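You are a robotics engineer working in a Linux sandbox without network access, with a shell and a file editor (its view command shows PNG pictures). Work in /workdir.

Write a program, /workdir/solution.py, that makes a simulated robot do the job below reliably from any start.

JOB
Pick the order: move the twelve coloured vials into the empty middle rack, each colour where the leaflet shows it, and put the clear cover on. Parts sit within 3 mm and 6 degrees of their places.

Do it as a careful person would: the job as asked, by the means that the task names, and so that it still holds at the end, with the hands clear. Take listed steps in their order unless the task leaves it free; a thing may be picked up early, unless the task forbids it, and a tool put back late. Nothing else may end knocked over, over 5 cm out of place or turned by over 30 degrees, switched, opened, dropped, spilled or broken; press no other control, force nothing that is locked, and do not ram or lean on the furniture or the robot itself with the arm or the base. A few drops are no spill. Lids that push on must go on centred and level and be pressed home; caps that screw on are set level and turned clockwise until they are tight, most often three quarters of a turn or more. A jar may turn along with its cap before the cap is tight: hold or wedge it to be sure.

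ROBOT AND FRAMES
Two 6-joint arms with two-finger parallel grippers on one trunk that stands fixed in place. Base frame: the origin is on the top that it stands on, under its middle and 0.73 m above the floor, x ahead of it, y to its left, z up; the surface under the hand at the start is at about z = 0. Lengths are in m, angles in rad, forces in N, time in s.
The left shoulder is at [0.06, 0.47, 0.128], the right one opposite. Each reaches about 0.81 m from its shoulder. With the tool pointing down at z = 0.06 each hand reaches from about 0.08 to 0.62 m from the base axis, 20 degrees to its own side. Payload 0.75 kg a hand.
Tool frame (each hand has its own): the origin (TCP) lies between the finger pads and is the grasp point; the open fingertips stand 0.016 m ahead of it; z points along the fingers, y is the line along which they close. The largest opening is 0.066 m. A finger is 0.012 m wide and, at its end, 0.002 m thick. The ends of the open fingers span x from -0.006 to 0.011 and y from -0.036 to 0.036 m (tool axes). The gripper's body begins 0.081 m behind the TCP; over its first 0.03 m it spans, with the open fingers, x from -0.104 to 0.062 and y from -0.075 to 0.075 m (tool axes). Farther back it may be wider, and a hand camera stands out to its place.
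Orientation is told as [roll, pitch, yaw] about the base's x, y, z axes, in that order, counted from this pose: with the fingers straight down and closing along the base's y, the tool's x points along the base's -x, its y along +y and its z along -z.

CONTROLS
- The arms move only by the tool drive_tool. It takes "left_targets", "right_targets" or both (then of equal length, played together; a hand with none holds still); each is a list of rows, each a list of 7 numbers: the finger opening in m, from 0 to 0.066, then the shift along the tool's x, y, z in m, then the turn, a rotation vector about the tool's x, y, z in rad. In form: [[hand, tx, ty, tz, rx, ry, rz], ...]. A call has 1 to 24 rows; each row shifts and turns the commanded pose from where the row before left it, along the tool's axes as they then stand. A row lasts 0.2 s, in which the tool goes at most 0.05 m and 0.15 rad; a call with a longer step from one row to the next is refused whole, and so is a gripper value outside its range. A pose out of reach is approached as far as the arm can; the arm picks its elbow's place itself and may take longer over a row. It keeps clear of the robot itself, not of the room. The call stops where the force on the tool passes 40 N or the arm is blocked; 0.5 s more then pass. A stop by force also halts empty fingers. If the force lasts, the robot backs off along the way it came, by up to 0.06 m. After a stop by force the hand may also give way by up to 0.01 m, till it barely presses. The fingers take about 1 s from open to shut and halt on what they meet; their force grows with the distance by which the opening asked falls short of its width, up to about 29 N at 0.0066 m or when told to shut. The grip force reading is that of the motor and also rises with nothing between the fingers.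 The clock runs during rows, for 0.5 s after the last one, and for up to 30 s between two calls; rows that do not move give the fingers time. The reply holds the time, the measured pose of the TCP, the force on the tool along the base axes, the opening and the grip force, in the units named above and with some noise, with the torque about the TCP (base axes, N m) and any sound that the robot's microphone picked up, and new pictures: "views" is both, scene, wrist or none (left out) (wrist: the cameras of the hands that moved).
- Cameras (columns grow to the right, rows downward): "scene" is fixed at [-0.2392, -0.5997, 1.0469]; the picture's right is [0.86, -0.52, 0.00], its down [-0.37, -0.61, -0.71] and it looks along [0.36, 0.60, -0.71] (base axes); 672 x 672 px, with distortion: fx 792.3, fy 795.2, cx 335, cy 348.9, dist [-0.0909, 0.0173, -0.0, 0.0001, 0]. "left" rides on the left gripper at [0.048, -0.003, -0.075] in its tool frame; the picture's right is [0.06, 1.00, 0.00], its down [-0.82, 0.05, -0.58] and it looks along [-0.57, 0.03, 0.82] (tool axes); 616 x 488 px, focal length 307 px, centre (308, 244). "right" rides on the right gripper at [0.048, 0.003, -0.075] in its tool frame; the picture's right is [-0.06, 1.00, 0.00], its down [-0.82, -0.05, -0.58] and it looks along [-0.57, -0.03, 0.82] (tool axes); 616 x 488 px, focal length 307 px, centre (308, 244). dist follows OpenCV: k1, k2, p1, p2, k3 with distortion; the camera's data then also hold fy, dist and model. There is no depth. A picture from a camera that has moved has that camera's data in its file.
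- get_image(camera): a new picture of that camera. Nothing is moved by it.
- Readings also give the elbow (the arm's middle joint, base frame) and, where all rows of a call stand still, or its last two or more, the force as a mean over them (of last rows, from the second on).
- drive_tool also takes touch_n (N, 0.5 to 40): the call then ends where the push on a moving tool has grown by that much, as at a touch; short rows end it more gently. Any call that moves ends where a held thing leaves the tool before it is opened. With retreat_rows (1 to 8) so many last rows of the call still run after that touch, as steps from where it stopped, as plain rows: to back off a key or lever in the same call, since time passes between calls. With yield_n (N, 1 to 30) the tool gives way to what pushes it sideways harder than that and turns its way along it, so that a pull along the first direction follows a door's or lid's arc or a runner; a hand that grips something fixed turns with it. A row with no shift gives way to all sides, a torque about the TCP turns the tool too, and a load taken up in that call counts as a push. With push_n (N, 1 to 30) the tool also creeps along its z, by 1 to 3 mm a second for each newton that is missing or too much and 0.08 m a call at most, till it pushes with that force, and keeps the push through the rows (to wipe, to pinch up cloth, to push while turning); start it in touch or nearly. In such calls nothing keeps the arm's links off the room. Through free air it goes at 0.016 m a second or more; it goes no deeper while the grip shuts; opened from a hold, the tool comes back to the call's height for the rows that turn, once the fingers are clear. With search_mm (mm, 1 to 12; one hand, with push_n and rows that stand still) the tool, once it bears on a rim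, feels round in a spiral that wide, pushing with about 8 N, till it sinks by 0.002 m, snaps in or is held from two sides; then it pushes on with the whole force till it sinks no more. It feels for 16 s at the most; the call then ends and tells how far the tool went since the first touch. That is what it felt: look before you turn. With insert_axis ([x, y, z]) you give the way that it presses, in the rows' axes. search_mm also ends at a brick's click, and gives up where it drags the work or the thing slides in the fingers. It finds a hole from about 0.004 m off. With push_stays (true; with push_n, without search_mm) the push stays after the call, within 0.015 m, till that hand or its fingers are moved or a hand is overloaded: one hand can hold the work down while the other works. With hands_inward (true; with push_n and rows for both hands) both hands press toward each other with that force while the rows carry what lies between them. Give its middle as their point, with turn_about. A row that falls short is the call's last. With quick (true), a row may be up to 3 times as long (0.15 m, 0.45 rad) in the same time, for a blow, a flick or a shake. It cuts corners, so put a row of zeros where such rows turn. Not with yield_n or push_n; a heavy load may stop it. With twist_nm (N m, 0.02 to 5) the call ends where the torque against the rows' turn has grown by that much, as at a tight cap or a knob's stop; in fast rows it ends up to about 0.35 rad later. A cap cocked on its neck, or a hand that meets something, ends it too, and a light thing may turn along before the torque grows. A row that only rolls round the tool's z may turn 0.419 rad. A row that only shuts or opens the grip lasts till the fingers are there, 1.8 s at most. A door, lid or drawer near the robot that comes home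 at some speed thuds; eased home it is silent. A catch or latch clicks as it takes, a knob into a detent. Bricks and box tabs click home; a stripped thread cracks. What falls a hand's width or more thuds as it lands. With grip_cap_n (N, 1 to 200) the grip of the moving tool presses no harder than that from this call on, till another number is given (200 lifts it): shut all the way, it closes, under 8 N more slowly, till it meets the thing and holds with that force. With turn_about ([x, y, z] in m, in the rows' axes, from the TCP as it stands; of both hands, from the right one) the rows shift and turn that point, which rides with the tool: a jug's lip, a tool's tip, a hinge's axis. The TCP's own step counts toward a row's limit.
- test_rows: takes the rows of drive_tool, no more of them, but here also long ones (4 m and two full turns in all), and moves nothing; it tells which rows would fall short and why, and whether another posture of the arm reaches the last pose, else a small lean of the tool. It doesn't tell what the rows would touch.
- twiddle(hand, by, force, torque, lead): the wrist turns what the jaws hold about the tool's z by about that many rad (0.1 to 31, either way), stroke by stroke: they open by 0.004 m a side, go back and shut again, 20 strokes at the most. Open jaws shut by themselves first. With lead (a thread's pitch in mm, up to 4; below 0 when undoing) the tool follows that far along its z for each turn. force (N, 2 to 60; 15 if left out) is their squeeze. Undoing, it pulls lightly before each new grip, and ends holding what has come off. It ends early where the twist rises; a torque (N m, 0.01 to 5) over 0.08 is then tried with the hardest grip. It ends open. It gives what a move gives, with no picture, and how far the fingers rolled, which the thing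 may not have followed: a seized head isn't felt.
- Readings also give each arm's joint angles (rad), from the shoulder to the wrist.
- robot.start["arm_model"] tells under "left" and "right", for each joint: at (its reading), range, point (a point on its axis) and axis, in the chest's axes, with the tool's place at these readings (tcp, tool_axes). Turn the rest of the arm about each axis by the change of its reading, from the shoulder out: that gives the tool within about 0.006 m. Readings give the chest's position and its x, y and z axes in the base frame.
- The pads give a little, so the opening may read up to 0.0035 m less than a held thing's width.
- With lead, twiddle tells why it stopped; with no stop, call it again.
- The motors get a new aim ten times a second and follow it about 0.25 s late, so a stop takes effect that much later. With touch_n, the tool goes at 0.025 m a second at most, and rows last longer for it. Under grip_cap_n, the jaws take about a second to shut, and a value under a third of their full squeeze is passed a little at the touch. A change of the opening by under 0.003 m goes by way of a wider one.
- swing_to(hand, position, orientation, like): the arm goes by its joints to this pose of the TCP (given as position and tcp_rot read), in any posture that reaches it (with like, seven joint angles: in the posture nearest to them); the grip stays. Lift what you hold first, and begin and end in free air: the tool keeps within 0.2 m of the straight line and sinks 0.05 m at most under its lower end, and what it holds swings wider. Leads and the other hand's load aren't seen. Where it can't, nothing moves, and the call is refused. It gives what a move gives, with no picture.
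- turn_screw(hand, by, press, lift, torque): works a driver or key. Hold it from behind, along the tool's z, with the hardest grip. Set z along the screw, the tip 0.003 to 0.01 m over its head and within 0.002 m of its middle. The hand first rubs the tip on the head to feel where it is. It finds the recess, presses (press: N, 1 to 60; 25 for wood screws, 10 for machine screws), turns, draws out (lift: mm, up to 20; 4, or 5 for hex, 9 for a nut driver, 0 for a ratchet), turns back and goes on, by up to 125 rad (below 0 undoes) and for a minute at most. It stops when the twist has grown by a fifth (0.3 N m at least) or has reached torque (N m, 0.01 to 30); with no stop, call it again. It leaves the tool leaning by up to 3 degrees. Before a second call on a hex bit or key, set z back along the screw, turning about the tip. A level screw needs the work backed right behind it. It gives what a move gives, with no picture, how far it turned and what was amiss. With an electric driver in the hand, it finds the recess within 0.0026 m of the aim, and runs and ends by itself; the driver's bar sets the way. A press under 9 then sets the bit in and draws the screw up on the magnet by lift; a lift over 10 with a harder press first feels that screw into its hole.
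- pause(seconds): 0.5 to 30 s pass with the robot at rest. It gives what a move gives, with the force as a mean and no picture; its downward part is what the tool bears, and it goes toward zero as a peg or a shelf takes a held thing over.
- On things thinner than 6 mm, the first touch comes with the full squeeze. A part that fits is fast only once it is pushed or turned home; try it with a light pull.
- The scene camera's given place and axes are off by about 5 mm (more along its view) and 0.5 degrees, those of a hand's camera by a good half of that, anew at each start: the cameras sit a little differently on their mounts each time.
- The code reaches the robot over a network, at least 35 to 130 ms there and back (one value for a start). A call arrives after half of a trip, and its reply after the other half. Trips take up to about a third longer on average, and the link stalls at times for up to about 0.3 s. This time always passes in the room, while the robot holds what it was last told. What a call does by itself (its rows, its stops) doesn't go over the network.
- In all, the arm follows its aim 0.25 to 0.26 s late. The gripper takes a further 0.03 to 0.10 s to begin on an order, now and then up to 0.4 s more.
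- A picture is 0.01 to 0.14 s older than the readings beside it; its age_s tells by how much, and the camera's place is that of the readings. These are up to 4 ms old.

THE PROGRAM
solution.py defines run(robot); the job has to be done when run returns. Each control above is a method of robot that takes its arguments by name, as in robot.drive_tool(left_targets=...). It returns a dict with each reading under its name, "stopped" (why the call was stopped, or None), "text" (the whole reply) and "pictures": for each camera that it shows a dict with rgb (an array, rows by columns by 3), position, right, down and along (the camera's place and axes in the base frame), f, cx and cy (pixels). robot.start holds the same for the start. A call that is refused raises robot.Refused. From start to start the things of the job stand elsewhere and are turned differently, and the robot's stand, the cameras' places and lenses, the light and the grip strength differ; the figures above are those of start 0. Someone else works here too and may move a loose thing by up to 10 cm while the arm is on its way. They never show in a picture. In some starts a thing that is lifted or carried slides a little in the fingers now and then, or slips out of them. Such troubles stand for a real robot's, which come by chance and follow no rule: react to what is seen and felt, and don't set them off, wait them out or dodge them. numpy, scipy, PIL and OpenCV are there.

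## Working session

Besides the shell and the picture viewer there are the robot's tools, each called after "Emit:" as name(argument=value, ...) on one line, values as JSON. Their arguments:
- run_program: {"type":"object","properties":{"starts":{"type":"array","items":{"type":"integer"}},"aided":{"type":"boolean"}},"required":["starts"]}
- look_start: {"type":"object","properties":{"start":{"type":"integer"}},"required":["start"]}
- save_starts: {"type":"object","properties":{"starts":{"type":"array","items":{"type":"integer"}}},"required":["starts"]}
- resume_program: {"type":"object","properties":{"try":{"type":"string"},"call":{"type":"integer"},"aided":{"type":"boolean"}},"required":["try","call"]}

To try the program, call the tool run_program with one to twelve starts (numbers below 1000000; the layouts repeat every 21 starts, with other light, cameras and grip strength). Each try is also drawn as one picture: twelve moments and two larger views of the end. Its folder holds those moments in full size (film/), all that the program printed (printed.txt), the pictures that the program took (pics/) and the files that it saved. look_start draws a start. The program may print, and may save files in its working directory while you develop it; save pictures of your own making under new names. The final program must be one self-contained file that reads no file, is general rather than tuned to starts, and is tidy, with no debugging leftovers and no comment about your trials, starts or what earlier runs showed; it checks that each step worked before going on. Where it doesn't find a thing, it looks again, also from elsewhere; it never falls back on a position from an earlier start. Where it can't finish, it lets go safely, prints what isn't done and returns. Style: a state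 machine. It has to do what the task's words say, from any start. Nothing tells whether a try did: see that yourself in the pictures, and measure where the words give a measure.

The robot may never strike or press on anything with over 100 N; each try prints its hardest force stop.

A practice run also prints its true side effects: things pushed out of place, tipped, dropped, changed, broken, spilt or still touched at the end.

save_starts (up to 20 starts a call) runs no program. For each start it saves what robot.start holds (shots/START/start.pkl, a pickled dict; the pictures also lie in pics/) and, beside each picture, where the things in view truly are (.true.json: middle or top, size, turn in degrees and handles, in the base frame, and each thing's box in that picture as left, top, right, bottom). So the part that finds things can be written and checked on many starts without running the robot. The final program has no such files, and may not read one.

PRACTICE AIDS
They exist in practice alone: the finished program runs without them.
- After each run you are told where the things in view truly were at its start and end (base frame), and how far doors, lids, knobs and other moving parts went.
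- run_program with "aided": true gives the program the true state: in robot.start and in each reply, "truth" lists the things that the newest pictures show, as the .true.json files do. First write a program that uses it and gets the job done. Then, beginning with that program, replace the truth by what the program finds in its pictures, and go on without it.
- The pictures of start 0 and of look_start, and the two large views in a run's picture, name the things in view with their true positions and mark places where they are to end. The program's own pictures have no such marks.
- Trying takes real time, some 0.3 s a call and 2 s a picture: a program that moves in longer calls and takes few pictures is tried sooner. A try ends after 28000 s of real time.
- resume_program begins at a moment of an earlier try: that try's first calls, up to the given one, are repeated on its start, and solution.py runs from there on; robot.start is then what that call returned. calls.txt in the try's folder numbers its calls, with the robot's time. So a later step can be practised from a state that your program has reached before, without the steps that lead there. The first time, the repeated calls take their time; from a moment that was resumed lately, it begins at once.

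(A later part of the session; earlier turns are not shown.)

```bash
cd /workdir && cat src/f_vials.py src/g_leaflet.py
```

```text
# ----------------------------------------------------------------------------------------------
# Fitting a thing's edges to pictures
# ----------------------------------------------------------------------------------------------
def measure_body(view, pose, model, reach):
    """Edge strengths across the model's edges, and how these move as its pose is nudged."""
    pieces, kind = model.edges(pose, view.pose.p)
    a, b, outside = (view.project(pose.apply(pieces[:, k])) for k in range(3))
    normal = outward_normals(a, b, outside)
    use = view.shows((a + b) / 2 - 2 * normal, 1) & view.shows((a + b) / 2 + 2 * normal, 1)
    if not use.any():
        return np.zeros((0, 2 * reach + 1)), np.zeros((0, 2 * reach + 1)), np.zeros((0, 6)), kind[use]
    middle = pieces[use, :2].mean(1)
    moved = np.stack([view.project(pose.nudged(1e-6 * e).apply(middle)) for e in np.eye(6)], -1)
    jacobian = np.einsum("ni,nij->nj", normal[use], moved - view.project(pose.apply(middle))[..., None]) / 1e-6
    colours = edge_profiles(view.rgb.astype(np.float32), a[use], b[use], normal[use], reach, along=3)
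    return *model.strengths(colours, kind[use]), jacobian, kind[use]


def fit_body(views, guess, model, spread):
    """The pose and the share of edges found, from a guess that is off by spread."""
    def measure(pose, reach):
        return [np.concatenate(part) for part in zip(*(measure_body(view, pose, model, reach) for view in views))]

    information, jacobian = np.linalg.inv(spread), measure(guess, 3)[2] if views else ()
    if len(jacobian) < 6:
        return guess, 0.0
    reach = int(np.clip(2.5 * np.percentile(np.sqrt(((jacobian @ spread) * jacobian).sum(1)), 80), 5, 40))
    strength, _, jacobian, _ = measure(guess, reach)
    pose = guess.nudged(best_nudge(np.clip(strength, 0, 1), jacobian, spread))
    for reach, scale in ((6, 2.0), (5, 1.0), (4, 0.7)):
        strength, sharp, jacobian, kind = measure(pose, reach)
        if len(jacobian) < 6:
            return guess, 0.0
        near = 1 - 0.5 * np.linspace(-1, 1, strength.shape[1]) ** 2
        offsets, height = peak_offsets(np.minimum(strength, 1 + 0.1 * strength) * near, sharp)
        weights = np.clip(2 * height - 0.5, 0, 1)
        step, _ = robust_step(jacobian, offsets, weights, information, pose.step_to(guess), scale)
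        pose = pose.nudged(step)
    agree = (weights > 0.2) & (np.abs(offsets - jacobian @ step) < 1.2)
    return pose, agree.sum() / (len(agree) + 2)


def doubt(shift, angle):
    """A pose's covariance from standard deviations of its position and of its turn."""
    return np.diag(np.r_[np.broadcast_to(shift, 3), np.broadcast_to(angle, 3)] ** 2)


def turned(spread, axes):
    """A pose's covariance, given in these axes, in the outer ones."""
    both = np.kron(np.eye(2), axes)
    return both @ spread @ both.T


class Thing:
    """Something that is moved. Its kind tells its edges and their strengths, the spheres that outline it,
    the gap between the fingers that takes it, and its play in their grip."""
    pose: Pose

    def refit(self, views, spread):
        """Corrects its pose, which is off by spread, from the views; returns the share of its edges found."""
        self.pose, share = fit_body(views, self.pose, self, spread)
        return share

    def drop(self, pose):
        """Takes it to have fallen straight down from a pose."""
        points = pose.apply(self.spheres[:, :3])
        self.pose = pose.shifted(-(points[:, 2] - self.spheres[:, 3] - support(points)).min() * UP)


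def rise(values):
    """The change across each place of a profile."""
    padded = np.concatenate([values[:, :1], values, values[:, -1:]], 1)
    return padded[:, 2:] - padded[:, :-2]


# ----------------------------------------------------------------------------------------------
# Vials. A vial's pose is that of its cap's middle, with z pointing away from the foot.
# ----------------------------------------------------------------------------------------------
COLOURS = ("red", "yellow", "green", "black")
RED, YELLOW, GREEN, BLACK = range(4)
FOOT = np.array([0.0, 0.0, CAP_LENGTH / 2 - VIAL_LENGTH])
LIQUID = (-0.0385, -0.027)  # where the amber part ends and begins
SEATED = WELL_FLOOR - FOOT[2]  # a cap's height in a rack
CAP_EDGE, TUBE_EDGE, LIQUID_EDGE = range(3)


def cap_shades(rgb):
    """How much a colour is that of a red, yellow, green or black cap; then its log brightness."""
    log = log_colour(rgb)
    a, b, level = log[..., 0] - log[..., 1], log[..., 2] - log[..., 1], log.max(-1)
    return np.stack([ramp(a - np.maximum(b, 0), 0.25, 0.55) * ramp(a + b, -0.1, 0.2),
                     ramp(-b, 0.3, 0.7) * ramp(a, -0.5, -0.3) * ramp(a, 0.8, 0.6),
                     ramp(-a - b, 0.55, 1.0) * ramp(-a, 0.35, 0.6),
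                     ramp(level, 5.1, 4.5) * ramp(b, 1.0, 0.75) * ramp(b, -0.25, -0.05) * ramp(np.abs(a), 0.6, 0.4),
                     level], -1).astype(np.float32)


def circle(count):
    angles = np.arange(count) * 2 * np.pi / count
    return np.stack([np.cos(angles), np.sin(angles)], 1)


def frame_along(axis):
    """Axes whose z is the given one."""
    axis = unit(np.asarray(axis, float))
    y = unit(np.cross(axis, np.where(np.abs(axis[..., 2:]) < 0.9, UP, [1.0, 0.0, 0.0])))
    return np.stack([np.cross(y, axis), y, axis], -1)


def support(points):
    """The height of the table, board or rack under the points."""
    return np.where(within(points, RACKS, DECK_HALF), RACK_TOP, BOARD_TOP * within(points, (0, 0), BOARD_HALF))


@dataclass(eq=False)
class Vial(Thing):
    colour: int
    pose: Pose
    score: float = 0.0  # how well the pictures bear it out
    spheres = np.array([[0, 0, z, CAP_RADIUS] for z in np.linspace(FOOT[2] + CAP_RADIUS, 0, 5)])
    gap, play = 0.026, doubt([0.001, 0.0005, 0.0015], [0.012, 0.03, 0.012])

    @property
    def axis(self):
        return self.pose.R[:, 2]

    @property
    def foot(self):
        return self.pose.apply(FOOT)

    @property
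    def well(self):
        """The well that it stands in, or None."""
        apart = np.linalg.norm(WELLS - self.pose.p[:2], axis=1)
        return int(apart.argmin()) if apart.min() < 0.004 and abs(self.pose.p[2] - SEATED) < 0.004 else None

    def confirmed(self, views):
        """Refits it, and tells whether the views show a vial of its colour there."""
        views = [view for view in views if view.faces(self.pose.p)]
        return (self.refit(views, doubt([0.0007, 0.0007, 0.001], 0.015)) > 0.4
                and cap_votes(views, self.pose.p, self.colour)[0] > 0.1)

    def solid(self):
        return Solid(Pose(self.pose.apply(FOOT + UP * VIAL_LENGTH / 2), self.pose.R),
                     (CAP_RADIUS, CAP_RADIUS, VIAL_LENGTH / 2), is_round=True)

    def edges(self, pose, eye):
        """Short pieces of its visible edges, in its own frame: both ends and a point outside; and their kinds."""
        eye = pose.local(eye)
        towards, pieces, kinds = np.arctan2(eye[1], eye[0]), [], []

        def at(radius, angle, z):
            return [radius * np.cos(towards + angle), radius * np.sin(towards + angle), z]

        def arc(radius, z, outwards, far, kind):
            for angle in np.linspace(-1.0, 1.0, 7) + np.pi * far:
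                pieces.append([at(radius, angle - 0.12, z), at(radius, angle + 0.12, z), at(radius, angle, z + outwards)])
                kinds.append(kind)

        def sides(radius, heights, kind):
            for z, angle in itertools.product(heights, np.array([-1, 1]) * np.arccos(radius / max(np.hypot(*eye[:2]), 0.008))):
                pieces.append([at(radius, angle, z - 0.0015), at(radius, angle, z + 0.0015), at(radius + 0.002, angle, z)])
                kinds.append(kind)

        top = CAP_LENGTH / 2
        arc(CAP_RADIUS - 0.0004, top, 0.002, eye[2] > top, CAP_EDGE)
        arc(TUBE_RADIUS, -top, -0.002, False, CAP_EDGE)
        sides(CAP_RADIUS, (-0.0045, 0.0, 0.0045), CAP_EDGE)
        sides(TUBE_RADIUS, np.arange(-0.011, -0.038, -0.0037), TUBE_EDGE)
        arc(TUBE_RADIUS, LIQUID[1], 0.002, False, LIQUID_EDGE)
        arc(TUBE_RADIUS, LIQUID[0], -0.002, False, LIQUID_EDGE)
        pieces, kinds = np.array(pieces), np.array(kinds)
        middle = pieces[:, :2].mean(1)
        past_cap = middle + (eye - middle) * np.clip((-top - middle[:, 2:]) / (eye[2] - middle[:, 2:]), 0, 1)
        hidden = (kinds != CAP_EDGE) & (eye[2] > -top) & (np.hypot(*past_cap[:, :2].T) < CAP_RADIUS + 0.0007)
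        hidden |= pose.apply(middle)[:, 2] < support(pose.apply(middle)) + 0.001
        return pieces[~hidden], kinds[~hidden]

    def strengths(self, colours, kind):
        log, shade = log_colour(colours), cap_shades(colours)[..., self.colour]
        change, sharp = np.linalg.norm(rise(log), axis=-1), np.linalg.norm(rise(colours), axis=-1)
        inside, outside = np.roll(shade, 2, axis=1), np.roll(shade, -2, axis=1)
        cap = rise(log.max(-1)) / 0.3 * inside if self.colour == BLACK else change / 0.5 * inside * (1 - outside)
        amber = -rise(log[..., 1] - log[..., 2]) / 0.12
        return (np.choose(kind[:, None], (cap, change / 0.25, amber)),
                np.where(kind[:, None] == LIQUID_EDGE, amber, sharp))


def shade_map(view):
    """The view's cap shades, without the board's black clips and yellow label."""
    shades = cap_shades(cv2.GaussianBlur(view.rgb, (0, 0), 0.8))
    corners = np.array(list(itertools.product((-1, 1), repeat=3)))
    patches = [(YELLOW, np.r_[LABEL_CENTRE, BOARD_TOP] + corners * np.r_[LABEL_HALF + 0.001, 0])]
    for rack, (centre, half), sign in itertools.product(RACKS, CLIPS, corners[::2, :2]):
        patches.append((BLACK, np.r_[rack + sign * centre, BOARD_TOP + 0.003] + corners * np.r_[half, 0.003]))
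    for colour, points in patches:
        if view.pose.local(points)[:, 2].min() > 0.02:
            patch = np.zeros(view.free.shape, np.uint8)
            cv2.fillConvexPoly(patch, cv2.convexHull(np.rint(view.project(points)).astype(np.int32)), 1)
            shades[patch > 0, colour] = 0
    return np.ascontiguousarray(shades[..., :4]), np.ascontiguousarray(shades[..., 4])


def cap_evidence(view, points):
    """How much the view shows a cap of each colour at the points, and how much it counts there."""
    if view.shades is None:
        view.shades = shade_map(view)
    pattern = np.concatenate([[[0, 0]], 0.0048 * circle(6), 0.0115 * circle(10)])
    sight = unit(points - view.pose.p)
    uv = view.project(points[..., None, :] + pattern @ np.swapaxes(frame_along(sight)[..., :2], -1, -2))
    shown = view.shows(uv, 1)
    shades, level = (sample(image, uv) for image in view.shades)
    inner, ring = shades[..., :7, :].mean(-2), shades[..., 7:, :].mean(-2)
    alone = ramp(ring, 0.7, 0.3)
    around = np.sort(np.where(shown[..., 7:], level[..., 7:], 9.0), -1)[..., 2]
    alone[..., BLACK] = ramp(around - level[..., :7].mean(-1), 0.1, 0.55)
    return inner ** 2 * alone, shown[..., :7].all(-1) * ramp(-sight[..., 2], 0.3, 0.8)


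def cap_votes(views, points, colour):
    """The views' weighted verdict on a cap at the points, and how many of them show it."""
    evidence, weight = zip(*(cap_evidence(view, points) for view in views))
    evidence, weight = np.array(evidence)[..., colour], np.array(weight)
    return (evidence * weight).sum(0) / (weight.sum(0) + 0.6), ((evidence > 0.2) & (weight > 0.1)).sum(0)


def cap_pixels(view):
    """Pixels and colours of the spots in one view that look like caps."""
    uv = grid(np.arange(2, view.free.shape[1], 3.0), np.arange(2, view.free.shape[0], 3.0), 0)[..., :2]
    points = view.on_level(uv, 0.03)
    near = within(points, (0, 0), BOARD_HALF + 0.17) & view.shows(uv)
    evidence = np.zeros(uv.shape[:2] + (4,), np.float32)
    found, weight = cap_evidence(view, points[near])
    evidence[near] = found * (weight[:, None] > 0.1)
    smooth = cv2.GaussianBlur(evidence, (0, 0), 1.0)
    i, j, colour = np.nonzero((smooth == cv2.dilate(smooth, np.ones((5, 5)))) & (evidence > 0.3))
    return uv[i, j], colour


def body_evidence(views, cap, axes):
    """For many axes: how much the views show a vial's tube running from the cap against each."""
    total, count = np.zeros(len(axes)), 0.5
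    along = np.array([-0.012, -0.017, -0.022, -0.030, -0.033, -0.036])
    for view in views:
        sight = unit(cap - view.pose.p)
        across = np.cross(axes, sight)
        line = cap + along[:, None] * axes[:, None]
        uv = view.project(line[:, :, None] + np.array([-0.0072, -0.0038, 0, 0.0038, 0.0072])[:, None] * unit(across)[:, None, None])
        log = log_colour(sample(cv2.blur(view.rgb, (2, 2)), uv))
        warm = (log[..., 1:4, 0] + log[..., 1:4, 1]).mean(-1) / 2 - log[..., 1:4, 2].mean(-1)
        amber = ramp(warm[:, 3:].min(1) - warm[:, :3].mean(1), 0.05, 0.3) * ramp(np.abs(warm[:, :3]).mean(1), 0.6, 0.4)
        edges = ramp(np.linalg.norm(log[:, :, [0, 4]] - log[:, :, [1, 3]], axis=-1), 0.05, 0.4).mean((1, 2))
        total += (0.7 * amber + 0.3 * edges) * view.shows(uv[:, 4, 2]) * ramp(np.linalg.norm(across, axis=1), 0.15, 0.35)
        count += 1
    return total / count


def shape_vial(views, cap, colour):
    """The vial that best fits a cap: in a well, standing, or with its foot resting somewhere."""
    steps = np.arange(2500) + 0.5
    height = 1 - steps / 1800
    axes = np.c_[np.sqrt(1 - height ** 2)[:, None] * np.c_[np.cos(2.39996 * steps), np.sin(2.39996 * steps)], height]
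    feet = cap + FOOT[2] * axes
    gaps = feet[:, 2] - TUBE_RADIUS * np.hypot(*axes[:, :2].T)
    axes = axes[(gaps > -0.005) & (gaps < support(feet) + 0.01) | (steps < 1)]
    body = body_evidence(views, cap, axes)
    best, floor, apart = body.argmax(), float(support(cap)), np.linalg.norm(WELLS - cap[:2], axis=1)
    guesses = [(Pose(cap, frame_along(axes[best])), doubt(0.002, 0.08), body[best])]
    if apart.min() < 0.005 and abs(cap[2] - SEATED) < 0.007:
        guesses.append((Pose(np.r_[WELLS[apart.argmin()], SEATED], np.eye(3)), doubt([0.001, 0.001, 0.0003], 0.003), 0.8))
    elif abs(cap[2] + FOOT[2] - floor) < 0.007:
        guesses.append((Pose(np.r_[cap[:2], floor - FOOT[2]], np.eye(3)), doubt([0.002, 0.002, 0.0003], 0.003), body[0] + 0.2))
    vials = []
    for pose, spread, likely in guesses:
        vials.append(Vial(colour, pose))
        share = vials[-1].refit(views, spread)
        vials[-1].score = (share + 0.5 * likely) * (share > 0.42)
        vials[-1].scores = [share, likely]
    return max(vials, key=lambda vial: vial.score)


def find_vials(views, solids, known):
    """The known vials and, best first, those that two or more views show; solids are where none can be."""
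    heights, near = np.arange(0.004, 0.072, 0.002), np.array(list(itertools.product((-0.002, 0, 0.002), repeat=3)))
    spots = [(view, *cap_pixels(view)) for view in views]
    rays = np.concatenate([np.stack([view.on_level(uv, height) for height in heights], 1) for view, uv, _ in spots])
    colours, caps = np.concatenate([colour for _, _, colour in spots]), []
    for colour in np.unique(colours):
        points = rays[colours == colour]
        votes, count = cap_votes(views, points, colour)
        best = (votes * (count >= 2)).argmax(1)
        rows = np.flatnonzero((votes * (count >= 2)).max(1) > 0.2)
        points = points[rows, best[rows]]
        for _ in range(2 if len(rows) else 0):
            weight = cap_votes(views, points[:, None] + near, colour)[0][..., None] ** 4
            points = points + (weight * near).sum(1) / weight.sum(1)
        if len(rows):
            caps += zip(cap_votes(views, points, colour)[0], points, itertools.repeat(int(colour)))
    found, tried = [], []
    for votes, cap, colour in sorted(caps, key=lambda entry: -entry[0]):
        if (votes < 0.2 or any(kind == colour and np.linalg.norm(cap - other) < 0.009 for kind, other in tried)
                or any(vial.solid().distance(cap) < 0.002 for vial in known + [vial for vial in found if vial.score > 1.6])
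                or min(solid.distance(cap) for solid in solids) < 0.003):
            continue
        tried.append((colour, cap))
        found.append(shape_vial([view for view in views if view.faces(cap)], cap, colour))
        found[-1].score += 0.7 * votes
        found[-1].scores = np.array([votes] + found[-1].scores + [found[-1].score])
    vials = list(known)
    for vial in sorted(found, key=lambda vial: -vial.score):
        middle = vial.pose.apply(vial.spheres[:, :3])
        if vial.score > 1.0 and all(other.solid().distance(middle).min() > 0.002 for other in vials):
            vials.append(vial)
    return vials


# ----------------------------------------------------------------------------------------------
# The leaflet and the towel. The leaflet's pose is that of its plan of the rack ("from above"),
# with x up the page, y to the left and z out of the page.
# ----------------------------------------------------------------------------------------------
LEAFLET_SLOPE, PLAN_HEIGHT, PLAN_SCALE = np.radians(60.0), 0.061, 1.07
PLAN_HALF, PLAN_DOTS = RACK_HALF * PLAN_SCALE, np.c_[WELL_GRID * PLAN_SCALE, np.zeros(12)]
PAGE_CENTRE, PAGE_HALF = np.array([0.083, 0.127, -0.05]), (0.152, 0.212, 0.05)


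def side_pieces(half, axis, sign, height, count, inset):
    """Pieces of one side of a level rectangle: both ends and a point outside."""
    cuts = np.linspace(-1, 1, count + 1) * (half[1 - axis] - inset)
    pieces = np.full((count, 3, 3), float(height))
    pieces[:, :, axis] = sign * (half[axis] + np.array([0, 0, 0.002]))
    pieces[:, :, 1 - axis] = np.stack([cuts[:-1], cuts[1:], cuts[:-1]], 1)
    return pieces


def rectangle_pieces(half, height, counts, inset=0.003):
    return np.concatenate([side_pieces(half, axis, sign, height, counts[axis], inset) for axis, sign in SIDES])


@dataclass
class Leaflet:
    pose: Pose

    def solid(self):
        return Solid(Pose(self.pose.apply(PAGE_CENTRE), self.pose.R), PAGE_HALF, margin=0.001)

    @staticmethod
    def edges(pose, eye):
        pieces = rectangle_pieces(PLAN_HALF, 0.0, (10, 7))
        return pieces, np.zeros(len(pieces), int)

    @staticmethod
    def strengths(colours, kind):
        sharp = rise(log_colour(colours[..., 0]))
        return sharp / 0.5 * ramp(np.roll(blueness(colours), 3, axis=1), 0.1, 0.3), rise(colours[..., 0])

    def read(self, views):
        """The colour for each well of the middle rack, or None where the views leave a doubt."""
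        dots = self.pose.apply(PLAN_DOTS[:, None] + np.c_[0.002 * circle(6), np.zeros(6)])
        around = self.pose.apply(PLAN_DOTS[:, None] + np.c_[0.012 * circle(8), np.zeros(8)])
        votes, count = np.zeros((12, 4)), np.zeros(12)
        for view in views:
            uv = view.project(dots)
            shown = view.shows(uv).all(1) & (self.pose.local(view.pose.p)[2] > 0.4 * np.linalg.norm(view.pose.p - self.pose.p))
            shown &= (blueness(sample(view.rgb, view.project(around))) > 0.2).mean(1) > 0.6
            shades = cap_shades(sample(view.rgb, uv).mean(1))[:, :4]
            shades[:, BLACK] *= 1 - shades[:, :3].max(1)
            votes, count = votes + shades * shown[:, None], count + shown
        ranked = np.sort(votes, 1)
        self.debug = votes / count[:, None]
        return votes.argmax(1) if (ranked[:, -1] > 1.5 * ranked[:, -2] + 0.2 * count + 0.3).all() else None


def find_leaflet(views):
    between = np.c_[WELL_GRID[WELL_GRID[:, 1] > -0.04] - (0, 0.015), np.zeros(9)] * PLAN_SCALE
    inside, outside = (rectangle_pieces(PLAN_HALF + out, 0.0, (4, 3), -0.002 + out)[:, :2].mean(1) for out in (-0.005, 0.005))
    pattern = np.concatenate([between, inside, PLAN_DOTS, outside])
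    is_blue = np.arange(len(pattern)) < len(between) + len(inside)
    places = grid(np.arange(0.17, 0.32, 0.004), np.arange(-0.3, 0.15, 0.004), PLAN_HEIGHT).reshape(-1, 3)
    masks, best = [ramp(blueness(cv2.blur(view.rgb, (3, 3))), 0.2, 0.4) for view in views], (0.45, None)
    for yaw in np.radians([-12, -6, 0, 6, 12]):
        axes = rot_z(yaw) @ rot_y(-LEAFLET_SLOPE)
        points, blue, count = places[:, None] + pattern @ axes.T, 0, 0.3
        for view, mask in zip(views, masks):
            uv = view.project(points)
            shown = view.shows(uv)
            blue, count = blue + sample(mask, uv) * shown, count + shown
        score = (blue / count)[:, is_blue].mean(1) - (blue / count)[:, ~is_blue].mean(1)
        if score.max() > best[0]:
            best = (score.max(), Pose(places[score.argmax()], axes))
    if best[1] is None:
        return None
    pose, share = fit_body(views, best[1], Leaflet, doubt([0.004, 0.003, 0.003], [0.01, 0.03, 0.04]))
    find_leaflet.debug = (best[0], share)
    return Leaflet(pose) if share > 0.4 else None


class Towel:
    """A heap wherever the views show yellow that is much larger than a cap; it serves as a solid."""
    corner, cell, top, margin = np.array([-0.4, -0.8]), 0.004, 0.055, 0.002

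    def __init__(self, views):
        points = grid(*(np.arange(low, -low, self.cell) for low in self.corner), 0.015)
        yellow, count = np.zeros((2, *points.shape[:2]))
        for view in views:
            mask = cv2.morphologyEx(cap_shades(view.rgb)[..., YELLOW], cv2.MORPH_CLOSE, np.ones((9, 9)))
            uv = view.project(points)
            shown = view.shows(uv) & (unit(view.pose.p - points)[..., 2] > 0.4)
            yellow, count = yellow + (sample(mask, uv) > 0.6) * shown, count + shown
        filled = cv2.morphologyEx((yellow > 0.6 * count).astype(np.uint8), cv2.MORPH_OPEN, np.ones((7, 7)))
        filled = cv2.morphologyEx(filled, cv2.MORPH_CLOSE, np.ones((9, 9)))
        outside, inside = (cv2.distanceTransform(part, cv2.DIST_L2, 5) for part in (1 - filled, filled))
        self.beside = self.cell * (np.minimum(outside, 100) - inside)

    def distance(self, points):
        beside = sample(self.beside, (points[..., 1::-1] - self.corner[::-1]) / self.cell) if points.size else 0.0
        return np.maximum(np.maximum(beside, points[..., 2] - self.top), 0.7 * (points[..., 2] - 0.018 + beside))
```

```bash
cd /workdir && cat src/h_cover.py src/i_plan.py exp/dbg.py
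```

```text
# ----------------------------------------------------------------------------------------------
# The cover. Its pose is that of the middle of its rim, with its length along y as on the rack.
# ----------------------------------------------------------------------------------------------
COVER_HALF, COVER_TOP, COVER_WALL = np.array([0.0429, 0.0639]), 0.0405, 0.002
HANDLE_HALF, HANDLE_TOP = np.array([0.0059, 0.0238]), 0.059
COVER_OUTLINE, COVER_RIM, HANDLE_OUTLINE = range(3)


def tint(rgb):
    return log_colour(rgb) @ np.float32([-0.5, -0.5, 1.0])


@dataclass(eq=False)
class Cover(Thing):
    pose: Pose
    spheres = np.c_[rectangle_pieces(COVER_HALF, 0.0, (7, 5), 0.0)[:, :2].reshape(-1, 3), np.zeros(48)]
    gap, play = 0.036, doubt([0.002, 0.0007, 0.0015], [0.02, 0.04, 0.02])

    @property
    def seated(self):
        return (np.hypot(*self.pose.p[:2]) < 0.0022 and abs(self.pose.p[2] - RACK_LEDGE) < 0.002
                and self.pose.R[2, 2] > np.cos(0.04) and abs(self.pose.R[0, 1]) < 0.05)

    def solids(self):
        return [Solid(Pose(self.pose.apply(UP * top / 2), self.pose.R), (*half, top / 2))
                for half, top in ((COVER_HALF, COVER_TOP), (HANDLE_HALF, HANDLE_TOP))]

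    @staticmethod
    def edges(pose, eye):
        """Pieces of the outlines of box and handle, and of the rim where it shows through the lid."""
        eye, pieces, kinds = pose.local(eye), [], []
        for axis, sign in SIDES:
            beside = sign * eye[axis] > np.array([COVER_HALF[axis], HANDLE_HALF[axis]])
            wanted = [(COVER_OUTLINE, COVER_HALF, 0.0 if beside[0] else COVER_TOP - 0.0003, (12, 8)),
                      (HANDLE_OUTLINE, HANDLE_HALF, COVER_TOP if beside[1] else HANDLE_TOP - 0.0005, (7, 2))]
            if sign * eye[axis] < COVER_HALF[axis] - 0.02:
                wanted.append((COVER_RIM, COVER_HALF - COVER_WALL, 0.0, (8, 5)))
            for kind, half, height, counts in wanted:
                pieces.append(side_pieces(half, axis, sign, height, counts[axis], 0.002 if kind == HANDLE_OUTLINE else 0.004))
                kinds += [kind] * counts[axis]
        return np.concatenate(pieces), np.array(kinds)

    @staticmethod
    def strengths(colours, kind):
        bluer, change = rise(tint(colours)), np.linalg.norm(rise(log_colour(colours)), axis=-1)
        edge = np.clip(change / 0.2, 0, 1)
        strengths = (edge * ramp(-bluer, 0.0, 0.05), edge * ramp(bluer, 0.0, 0.05), change / 0.35)
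        return np.choose(kind[:, None], strengths), np.linalg.norm(rise(colours), axis=-1)


def cover_maps(views, xs, ys):
    """Over a grid, the views' mean of: the direction in which it gets bluer at the height of the cover's lid,
    and how much brighter than its surroundings it is at the height of the handle."""
    total, count = 0, 0.7
    lid, handle = grid(xs, ys, COVER_TOP + 0.006), grid(xs, ys, HANDLE_TOP + 0.004)
    for view in views:
        uv = view.project(lid)
        shown = view.shows(uv, 4) & (np.linalg.norm(lid - view.pose.p, axis=-1) < 0.33)
        slope = np.stack(np.gradient(sample(cv2.GaussianBlur(tint(view.rgb), (0, 0), 1.5), uv)), -1)
        level = sample(log_colour(view.rgb[..., 0]), view.project(handle))
        size = np.linalg.norm(slope, axis=-1, keepdims=True)
        far_side = ((view.pose.p - lid)[..., :2] * slope).sum(-1, keepdims=True) > -0.005 * size
        maps = np.dstack([slope * far_side / (size + 0.01), np.clip((level - cv2.blur(level, (11, 11))) / 0.2, -1, 1)])
        total, count = total + maps * shown[..., None], count + shown[..., None]
    return (total / count * ~within(lid, RACKS, RACK_HALF + 0.003)[..., None]).astype(np.float32)


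def find_cover(views, hints):
    """The cover, beside the racks or near one of the poses in hints; None if the views don't show it."""
    cell, reach, found = 0.003, 28, [(1.0, pose) for pose in hints]
    xs, ys = np.arange(-0.36, 0.25, cell), np.arange(-0.6, 0.6, cell)
    maps = cover_maps(views, xs, ys)
    for yaw in np.radians(np.arange(0, 180, 4)):
        template = np.zeros((2 * reach + 1, 2 * reach + 1, 3), np.float32)
        for half, counts, edge, bright in ((COVER_HALF, (80, 54), 1.0, 0.0), (HANDLE_HALF - 0.003, (40, 4), 0.0, 0.25),
                                           (HANDLE_HALF + 0.008, (30, 30), 0.0, -0.25)):
            pieces = rectangle_pieces(half, 0.0, counts, 0.0) @ rot_z(yaw).T
            at = np.rint(pieces[:, 0] / cell).astype(int) + reach
            values = edge * unit(pieces[:, 0] - pieces[:, 2]) + bright * UP
            np.add.at(template, (at[:, 0], at[:, 1]), values / len(pieces))
        score = cv2.matchTemplate(maps, template, cv2.TM_CCORR)
        for i, j in np.argwhere((score == cv2.dilate(score, np.ones((15, 15)))) & (score > 0.15)):
            found.append((score[i, j], Pose(np.array([xs[i + reach], ys[j + reach], 0.006]), rot_z(yaw))))
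    best, tried = (0.45, None), []
    for _, pose in sorted(found, key=lambda entry: -entry[0]):
        if len(tried) < 48 and all(np.linalg.norm(other.step_to(pose) * [1, 1, 1, 0, 0, 0.1]) > 0.015 for other in tried):
            tried.append(pose)
            cover, near = Cover(pose), [view for view in views if np.linalg.norm(view.pose.p - pose.p) < 0.37]
            if near and cover.refit(near, doubt(0.003, [0.05, 0.05, 0.04])) > 0.25:
                share = cover.refit(near, doubt(0.001, 0.02))
                cover.debug = (_, share, len(tried))
                best = max(best, (share, cover), key=lambda entry: entry[0])
    return best[1]


# ----------------------------------------------------------------------------------------------
# Planning. A hold is the pose of a thing in the tool frame. A vial goes into its well in a hold
# that is nearly in line with the fingers. If it can't be taken so, it is first stood up on a free
# spot, and before that, if need be, laid down with a heading that lets it be stood up.
# ----------------------------------------------------------------------------------------------
PINCH = np.array([0.0033, 0.0, 0.012])  # where the fingers meet a thing, in the tool frame
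RELEASE_GAP = 0.022  # of the fingers, as they let go between other vials
SPINS = rot_z(np.radians(np.arange(0, 360, 15)))
RELEASE_HEIGHT = SEATED + 0.004  # of a cap, as its vial is let go in a well
HANDLE_GRIP = np.array([0.0, 0.0, HANDLE_TOP - 0.0105])


def hold_at(point, tilt, pinch=PINCH):
    """The hold in which a point of a thing lies at the pinch, with the fingers tilted against its z."""
    axes = tool_axes(0.0, np.radians(tilt)).T
    return Pose(pinch - axes @ point, axes)


SHALLOW = PINCH + 0.0015 * UP  # keeps the fingertips off what a vial lies on
IN_LINE = [hold_at(np.zeros(3), tilt) for tilt in (0, 10, 20, 30)]
SLANTED = [hold_at(np.zeros(3), tilt, SHALLOW) for tilt in (42, 52, 60, -45, -52)]
ACROSS = [hold_at(-along * UP, sign * tilt, SHALLOW) for along in (0.0, 0.012, 0.022, 0.03)
          for sign in (1, -1) for tilt in (60, 75, 90, 105, 120, 135)]


@dataclass
class Move:
    """An arm's pose for taking or leaving a thing in a hold, and how good that is."""
    value: float
    arm: Arm = None
    tool: Pose = None
    hold: Pose = None
    well: int = None


NO_MOVE = Move(-np.inf)


def best_of(moves):
    return max(moves, key=lambda move: move.value, default=NO_MOVE)


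def rate_hold(arm, hold, positions, axes, solids, opening):
    """Ratings and tool poses for a thing at many poses in one hold."""
    axes = axes @ hold.R.T
    positions = positions - axes @ hold.p
    return rate_poses(arm, solids, hand_spheres(opening), positions, axes), positions, axes


def best_move(arm, hold, positions, axes, solids, opening, bonus=0.0):
    rating, positions, axes = rate_hold(arm, hold, positions, axes, solids, opening)
    best = (rating + bonus).argmax()
    return Move((rating + bonus)[best], arm, Pose(positions[best], axes[best]), hold)


def pick_move(arm, hold, vial, solids):
    axes = frame_along(vial.axis) @ SPINS
    slope = np.abs(axes[:, 2, 1])
    return best_move(arm, hold, vial.pose.p, axes, solids, Vial.gap, np.where(slope < 0.3, -3 * slope, -np.inf))


def insert_move(arm, hold, well, solids):
    tilt = np.arctan2(-hold.R[0, 2], -hold.R[2, 2])
    way_in = np.r_[WELLS[well], RACK_TOP + 0.012] + np.arange(5)[:, None] * 0.01 * UP
    if not -0.2 < tilt < 0.66 or hold.local(PINCH)[2] < -0.012 or min(solid.distance(way_in).min() for solid in solids) < 0.008:
        return NO_MOVE
    move = best_move(arm, hold, np.r_[WELLS[well], RELEASE_HEIGHT], SPINS, solids, RELEASE_GAP, -abs(tilt))
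    move.well = well
    return move


def free_spots(solids, count=36):
    """Well-spread places on the board, or on the table beside it, with the most room around them."""
    spots = grid(np.arange(-0.24, 0.13, 0.01), np.arange(-0.34, 0.345, 0.01), 0.0).reshape(-1, 3)
    on_board = within(spots, (0, 0), BOARD_HALF - 0.03)
    spots = (spots + BOARD_TOP * on_board[:, None] * UP)[on_board | ~within(spots, (0, 0), BOARD_HALF + 0.035)]
    room = np.min([solid.distance(spots + 0.02 * UP) for solid in solids if solid.top > BOARD_TOP + 0.001], axis=0)
    value, chosen = np.minimum(room, 0.05) + spots[:, 2] - 0.01 * np.hypot(*spots[:, :2].T), []
    for k in np.argsort(-value):
        if room[k] > 0.03 and len(chosen) < count and all(np.linalg.norm(spots[k] - other) > 0.035 for other in chosen):
            chosen.append(spots[k])
    return np.array(chosen).reshape(-1, 3)


class Planner:
    """Plans a vial's way into a well, among solids that don't include it."""

    def __init__(self, arms, well, solids):
        self.arms, self.well, self.solids = arms, well, solids
        self.spots = free_spots(solids)
        self.where, self.turns = np.repeat(self.spots, len(SPINS), axis=0), np.tile(SPINS, (len(self.spots), 1, 1))
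        self.onward = {}  # the value of going on from each resting pose

    def stand_move(self, arm, hold):
        caps = self.where - FOOT
        if "standing" not in self.onward:
            ways = [insert_move(other, way, self.well, self.solids) for other in self.arms for way in IN_LINE]
            values = [way.value + rate_hold(way.arm, way.hold, caps, self.turns, self.solids, Vial.gap)[0]
                      for way in sorted(ways, key=lambda way: -way.value)[:2] if np.isfinite(way.value)]
            best = np.max(values + [np.full(len(caps), -np.inf)], axis=0).reshape(-1, len(SPINS)).max(1)
            self.onward["standing"] = np.repeat(best, len(SPINS))
        return best_move(arm, hold, caps, self.turns, self.solids, Vial.gap, self.onward["standing"] - 2.5)

    def lay_move(self, arm, hold):
        level = self.turns @ frame_along([1.0, 0.0, 0.0])
        caps = self.where + CAP_RADIUS * UP + 0.017 * level[:, :, 2]
        if arm not in self.onward:
            self.onward[arm] = np.max([rate_hold(arm, way, caps, level @ rot_z(spin), self.solids, Vial.gap)[0] + value
                                       for way in SLANTED[1::3] for value in [self.stand_move(arm, way).value]
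                                       for spin in (0.0, np.pi)], axis=0)
        return best_of(best_move(arm, hold, caps, level @ rot_z(spin), self.solids, Vial.gap, self.onward[arm] - 1.5)
                       for spin in (0.0, np.pi))

    def leave_move(self, arm, hold, insert=True):
        """Where a vial in this hold should go."""
        move = insert_move(arm, hold, self.well, self.solids) if insert else NO_MOVE
        if move.value < -3.0 and len(self.spots):
            move = best_of([move, self.stand_move(arm, hold)])
        if move.value < -7.0 and len(self.spots):
            move = best_of([move, self.lay_move(arm, hold)])
        return move

    def take_move(self, vial):
        """The best way to take the vial, with the value of what follows added."""
        best = NO_MOVE
        stages = [(IN_LINE, lambda arm, hold: insert_move(arm, hold, self.well, self.solids), -4.5),
                  (IN_LINE + SLANTED, self.stand_move, -8.5), (ACROSS, self.lay_move, -np.inf)]
        for holds, leave, enough in stages[:3 if len(self.spots) else 1]:
            picks = [pick_move(arm, hold, vial, self.solids) for arm in self.arms for hold in holds]
            for pick in sorted(picks, key=lambda pick: -pick.value)[:8]:
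                if pick.value > best.value:
                    pick.value += leave(pick.arm, pick.hold).value
                    best = best_of([best, pick])
            if best.value > enough:
                break
        return best


def seat_move(arm, hold, solids):
    return best_move(arm, hold, RACK_LEDGE * UP, rot_z(np.array([0, np.pi])), solids, Cover.gap)


def cover_move(arms, cover, solids):
    """The best way to take the cover by its handle so that it can be put on the rack."""
    moves = []
    for arm, tilt in itertools.product(arms, (0, 10, 20, 30, 40, -10, -20, -30)):
        hold = hold_at(HANDLE_GRIP, tilt) @ Pose(np.zeros(3), rot_z(np.pi / 2))
        pick = best_move(arm, hold, cover.pose.p, cover.pose.R @ rot_z(np.array([0, np.pi])), solids, Cover.gap, -abs(tilt) / 60)
        pick.value += seat_move(arm, hold, solids).value
        moves.append(pick)
    return best_of(moves)
import resource, pickle, json, time, traceback, os
np.set_printoptions(precision=1,suppress=True,linewidth=220)
ST=int(os.getcwd().split('start')[-1]); OUT=open('out.txt','w'); LOG=[]; G={'state':'','calls':0,'t0':time.time()}
def say(*a): print(*a,file=OUT,flush=True)
def board_true(st):
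    T=json.load(open(f'/workdir/shots/{st%21}/pics/000_scene.true.json'))['things']
    b=[t['centre'] for t in T if t['name'].startswith('black') and abs(t['centre'][2]-0.035)<0.001]
    b=max(b,key=lambda c:c[0]); return np.array([b[0]-0.06,b[1]-0.245,0])
BOARD=board_true(ST)
def things(r):
    t=r.get('truth') or []
    return t['things'] if isinstance(t,dict) else t
class Spy:
    def __init__(s,r): s.r=r; s.start=r.start; s.Refused=r.Refused
    def __getattr__(s,n):
        def f(**k):
            G['calls']+=1; rep=getattr(s.r,n)(**k); G['last']=rep
            if rep.get('pictures'): G['pics']=rep['pictures']; G['truth']=things(rep)
            if rep.get('stopped') or 'sound' in rep.get('text','').lower() or 'out of reach' in rep.get('text',''): say('   TEXT',rep['text'][:700].replace('\n',' | '))
            return rep
        return f
_pic=Arm.picture
def picture(A):
    v=_pic(A); v.arm=A; pic={k:x for k,x in G['pics'][A.side].items() if k!='rgb'}
    v.l=dict(tag=G['state'],side=A.side,pic=pic,png=cv2.imencode('.png',v.rgb)[1],width=A.width,truth=G.get('truth',[]),q=A.q,call=G['calls'],view=v,arm=A,tool=(A.tool.p,A.tool.R),mount=(A.mount.p,A.mount.R)); v.n=len(LOG); LOG.append(v.l); G['view']=v
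    return v
Arm.picture=picture
_loc=Arm.locate
def locate(A,v,vials):
    ok=_loc(A,v,vials); v.l['mount']=(A.mount.p,A.mount.R); t=v.pose@A.mount.inverse(); v.l['tool']=(t.p,t.R)
    if not ok or (G['state']!='survey' and np.abs(v.innovation[:3]).max()>0.0015): say('   pic',v.n,A.side,'loc',ok,getattr(v,'innovation',np.zeros(6))*1000,(float(v.debug[4].mean().round(2)),len(v.debug[4])) if hasattr(v,'debug') else '')
    return ok
Arm.locate=locate
_creep=Arm.creep
def creep(A,target,point=FINGERTIP,**k):
    tr=[]; mv=A.move
    def move(*a,**kk):
        mv(*a,**kk); m=(A.tool.apply(point)-target.apply(point))*1000; u=unit((A.tool.p-A.frames()[0].p)*[1,1,0])
        tr.append([m@u,np.cross(u,m)[2],m[2],G['last'][A.side+'_wrist_force'][2]])
    A.move=move
    try: r=_creep(A,target,point,**k); return r
    finally:
        del A.move
        if tr: tr=np.array(tr); say('   creep r',tr[:,0],'t',tr[:,1],'z',tr[:,2].round(0),'F',tr[:,3].round(0))
Arm.creep=creep
_refit=Thing.refit
def refit(th,views,spread):
    g=th.pose; r=_refit(th,views,spread)
    if G['state']!='survey' and views:
        c=th.solid().pose.p if isinstance(th,Vial) else th.pose.apply(UP*0.0295); T=[t for t in views[-1].l['truth'] if ('vial' in t['name'])==isinstance(th,Vial)]
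        t=min(T,key=lambda t:np.linalg.norm(np.array(t['centre'])-BOARD-c),default=None); A=views[-1].arm
        views[-1].l.setdefault('fits',[]).append((getattr(th,'colour',-1),(g.p,g.R),(th.pose.p,th.pose.R),spread,r))
        G['fits']=G.get('fits',[])+[(r,th.pose,' '.join(map(str,['   fit pic',views[-1].n,round(r,2),'step',g.step_to(th.pose)*1000,'tilt',np.degrees(np.arccos(min(1,th.pose.R[2,2]))).round(1),*(('err(tool)',A.tool.R.T@(c-np.array(t['centre'])+BOARD)*1000,'true tilt',t['tilt']) if t else ())])))]
        if not G.get('inhand'): say(G['fits'][-1][2])
    return r
Thing.refit=refit
_lal=Job.look_at_load
def lal(J):
    G['inhand']=True; G['fits']=[]
    try: _lal(J)
    finally: G['inhand']=False
    f=min(G['fits'],key=lambda f:np.linalg.norm(f[1].step_to(J.thing.pose))); say(f[2].replace('fit','held'),[round(float(x[0]),2) for x in G['fits']] if len(G['fits'])>1 else '')
Job.look_at_load=lal
_cv=cap_votes
def cap_votes(views,points,colour):
    r=_cv(views,points,colour)
    if np.ndim(points)==1: say('   votes',COLOURS[colour],round(float(r[0]),2),len(views))
    return r
def wrap(name):
    f=getattr(Job,name)
    def g(J):
        for l in LOG:
            if 'view' in l: v=l.pop('view'); l.pop('arm'); l.update(free=np.packbits(v.free),p=v.pose.p,R=v.pose.R,ok=v.located)
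        G['state']=name; say(name.upper(),'call',G['calls'],'t',G.get('last',{}).get('time'),'real',round(time.time()-G['t0']))
        try: r=f(J)
        except Exception as e: say('  TROUBLE',repr(e)); raise
        if name=='survey':
            say('   ',[(COLOURS[v.colour][0],(v.pose.p*1000).round().astype(int).tolist(),round(float(v.score),2)) for v in J.vials],J.cover and J.cover.pose.p*1000)
            if STOP_AFTER_SURVEY: return State.DONE
        if name in('choose','carry','choose_cover') and J.move and J.move.arm and r.name in('TAKE','INSERT','SET_DOWN'):
            m=J.move; say('   ->',r.name,m.arm.side,getattr(J.thing,'colour',None),J.thing.pose.p*1000,'well',J.planner and J.planner.well,'val',round(m.value,1),'beta',np.degrees(np.arctan2(-m.hold.R[0,2],-m.hold.R[2,2])).round(),'hold',m.hold.p*1000,'tool',m.tool.p*1000,'q',m.arm.joints_for(m.tool.p,m.tool.R))
        return r
    setattr(Job,name,g)
for s in State:
    if s is not State.DONE: wrap(s.name.lower())
STOP_AFTER_SURVEY=False
def run(robot):
    J=None
    try: J=Job(Spy(robot)); J.run()
    except Exception: say(traceback.format_exc()); print(traceback.format_exc()[-600:])
    finally:
        say('END call',G['calls'],'real',round(time.time()-G['t0']),'troubles',J.troubles,'rss',resource.getrusage(0).ru_maxrss//1024,'cpu',round(time.process_time()))
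        for l in [l for l in LOG if 'view' in l]: v=l.pop('view'); l.pop('arm'); l.update(free=np.packbits(v.free),p=v.pose.p,R=v.pose.R,ok=v.located)
        pickle.dump(dict(log=LOG,board=BOARD,arms=[(a.base.p,a.base.R,a.calibration) for a in J.arms]),open('log.pkl','wb'))
```

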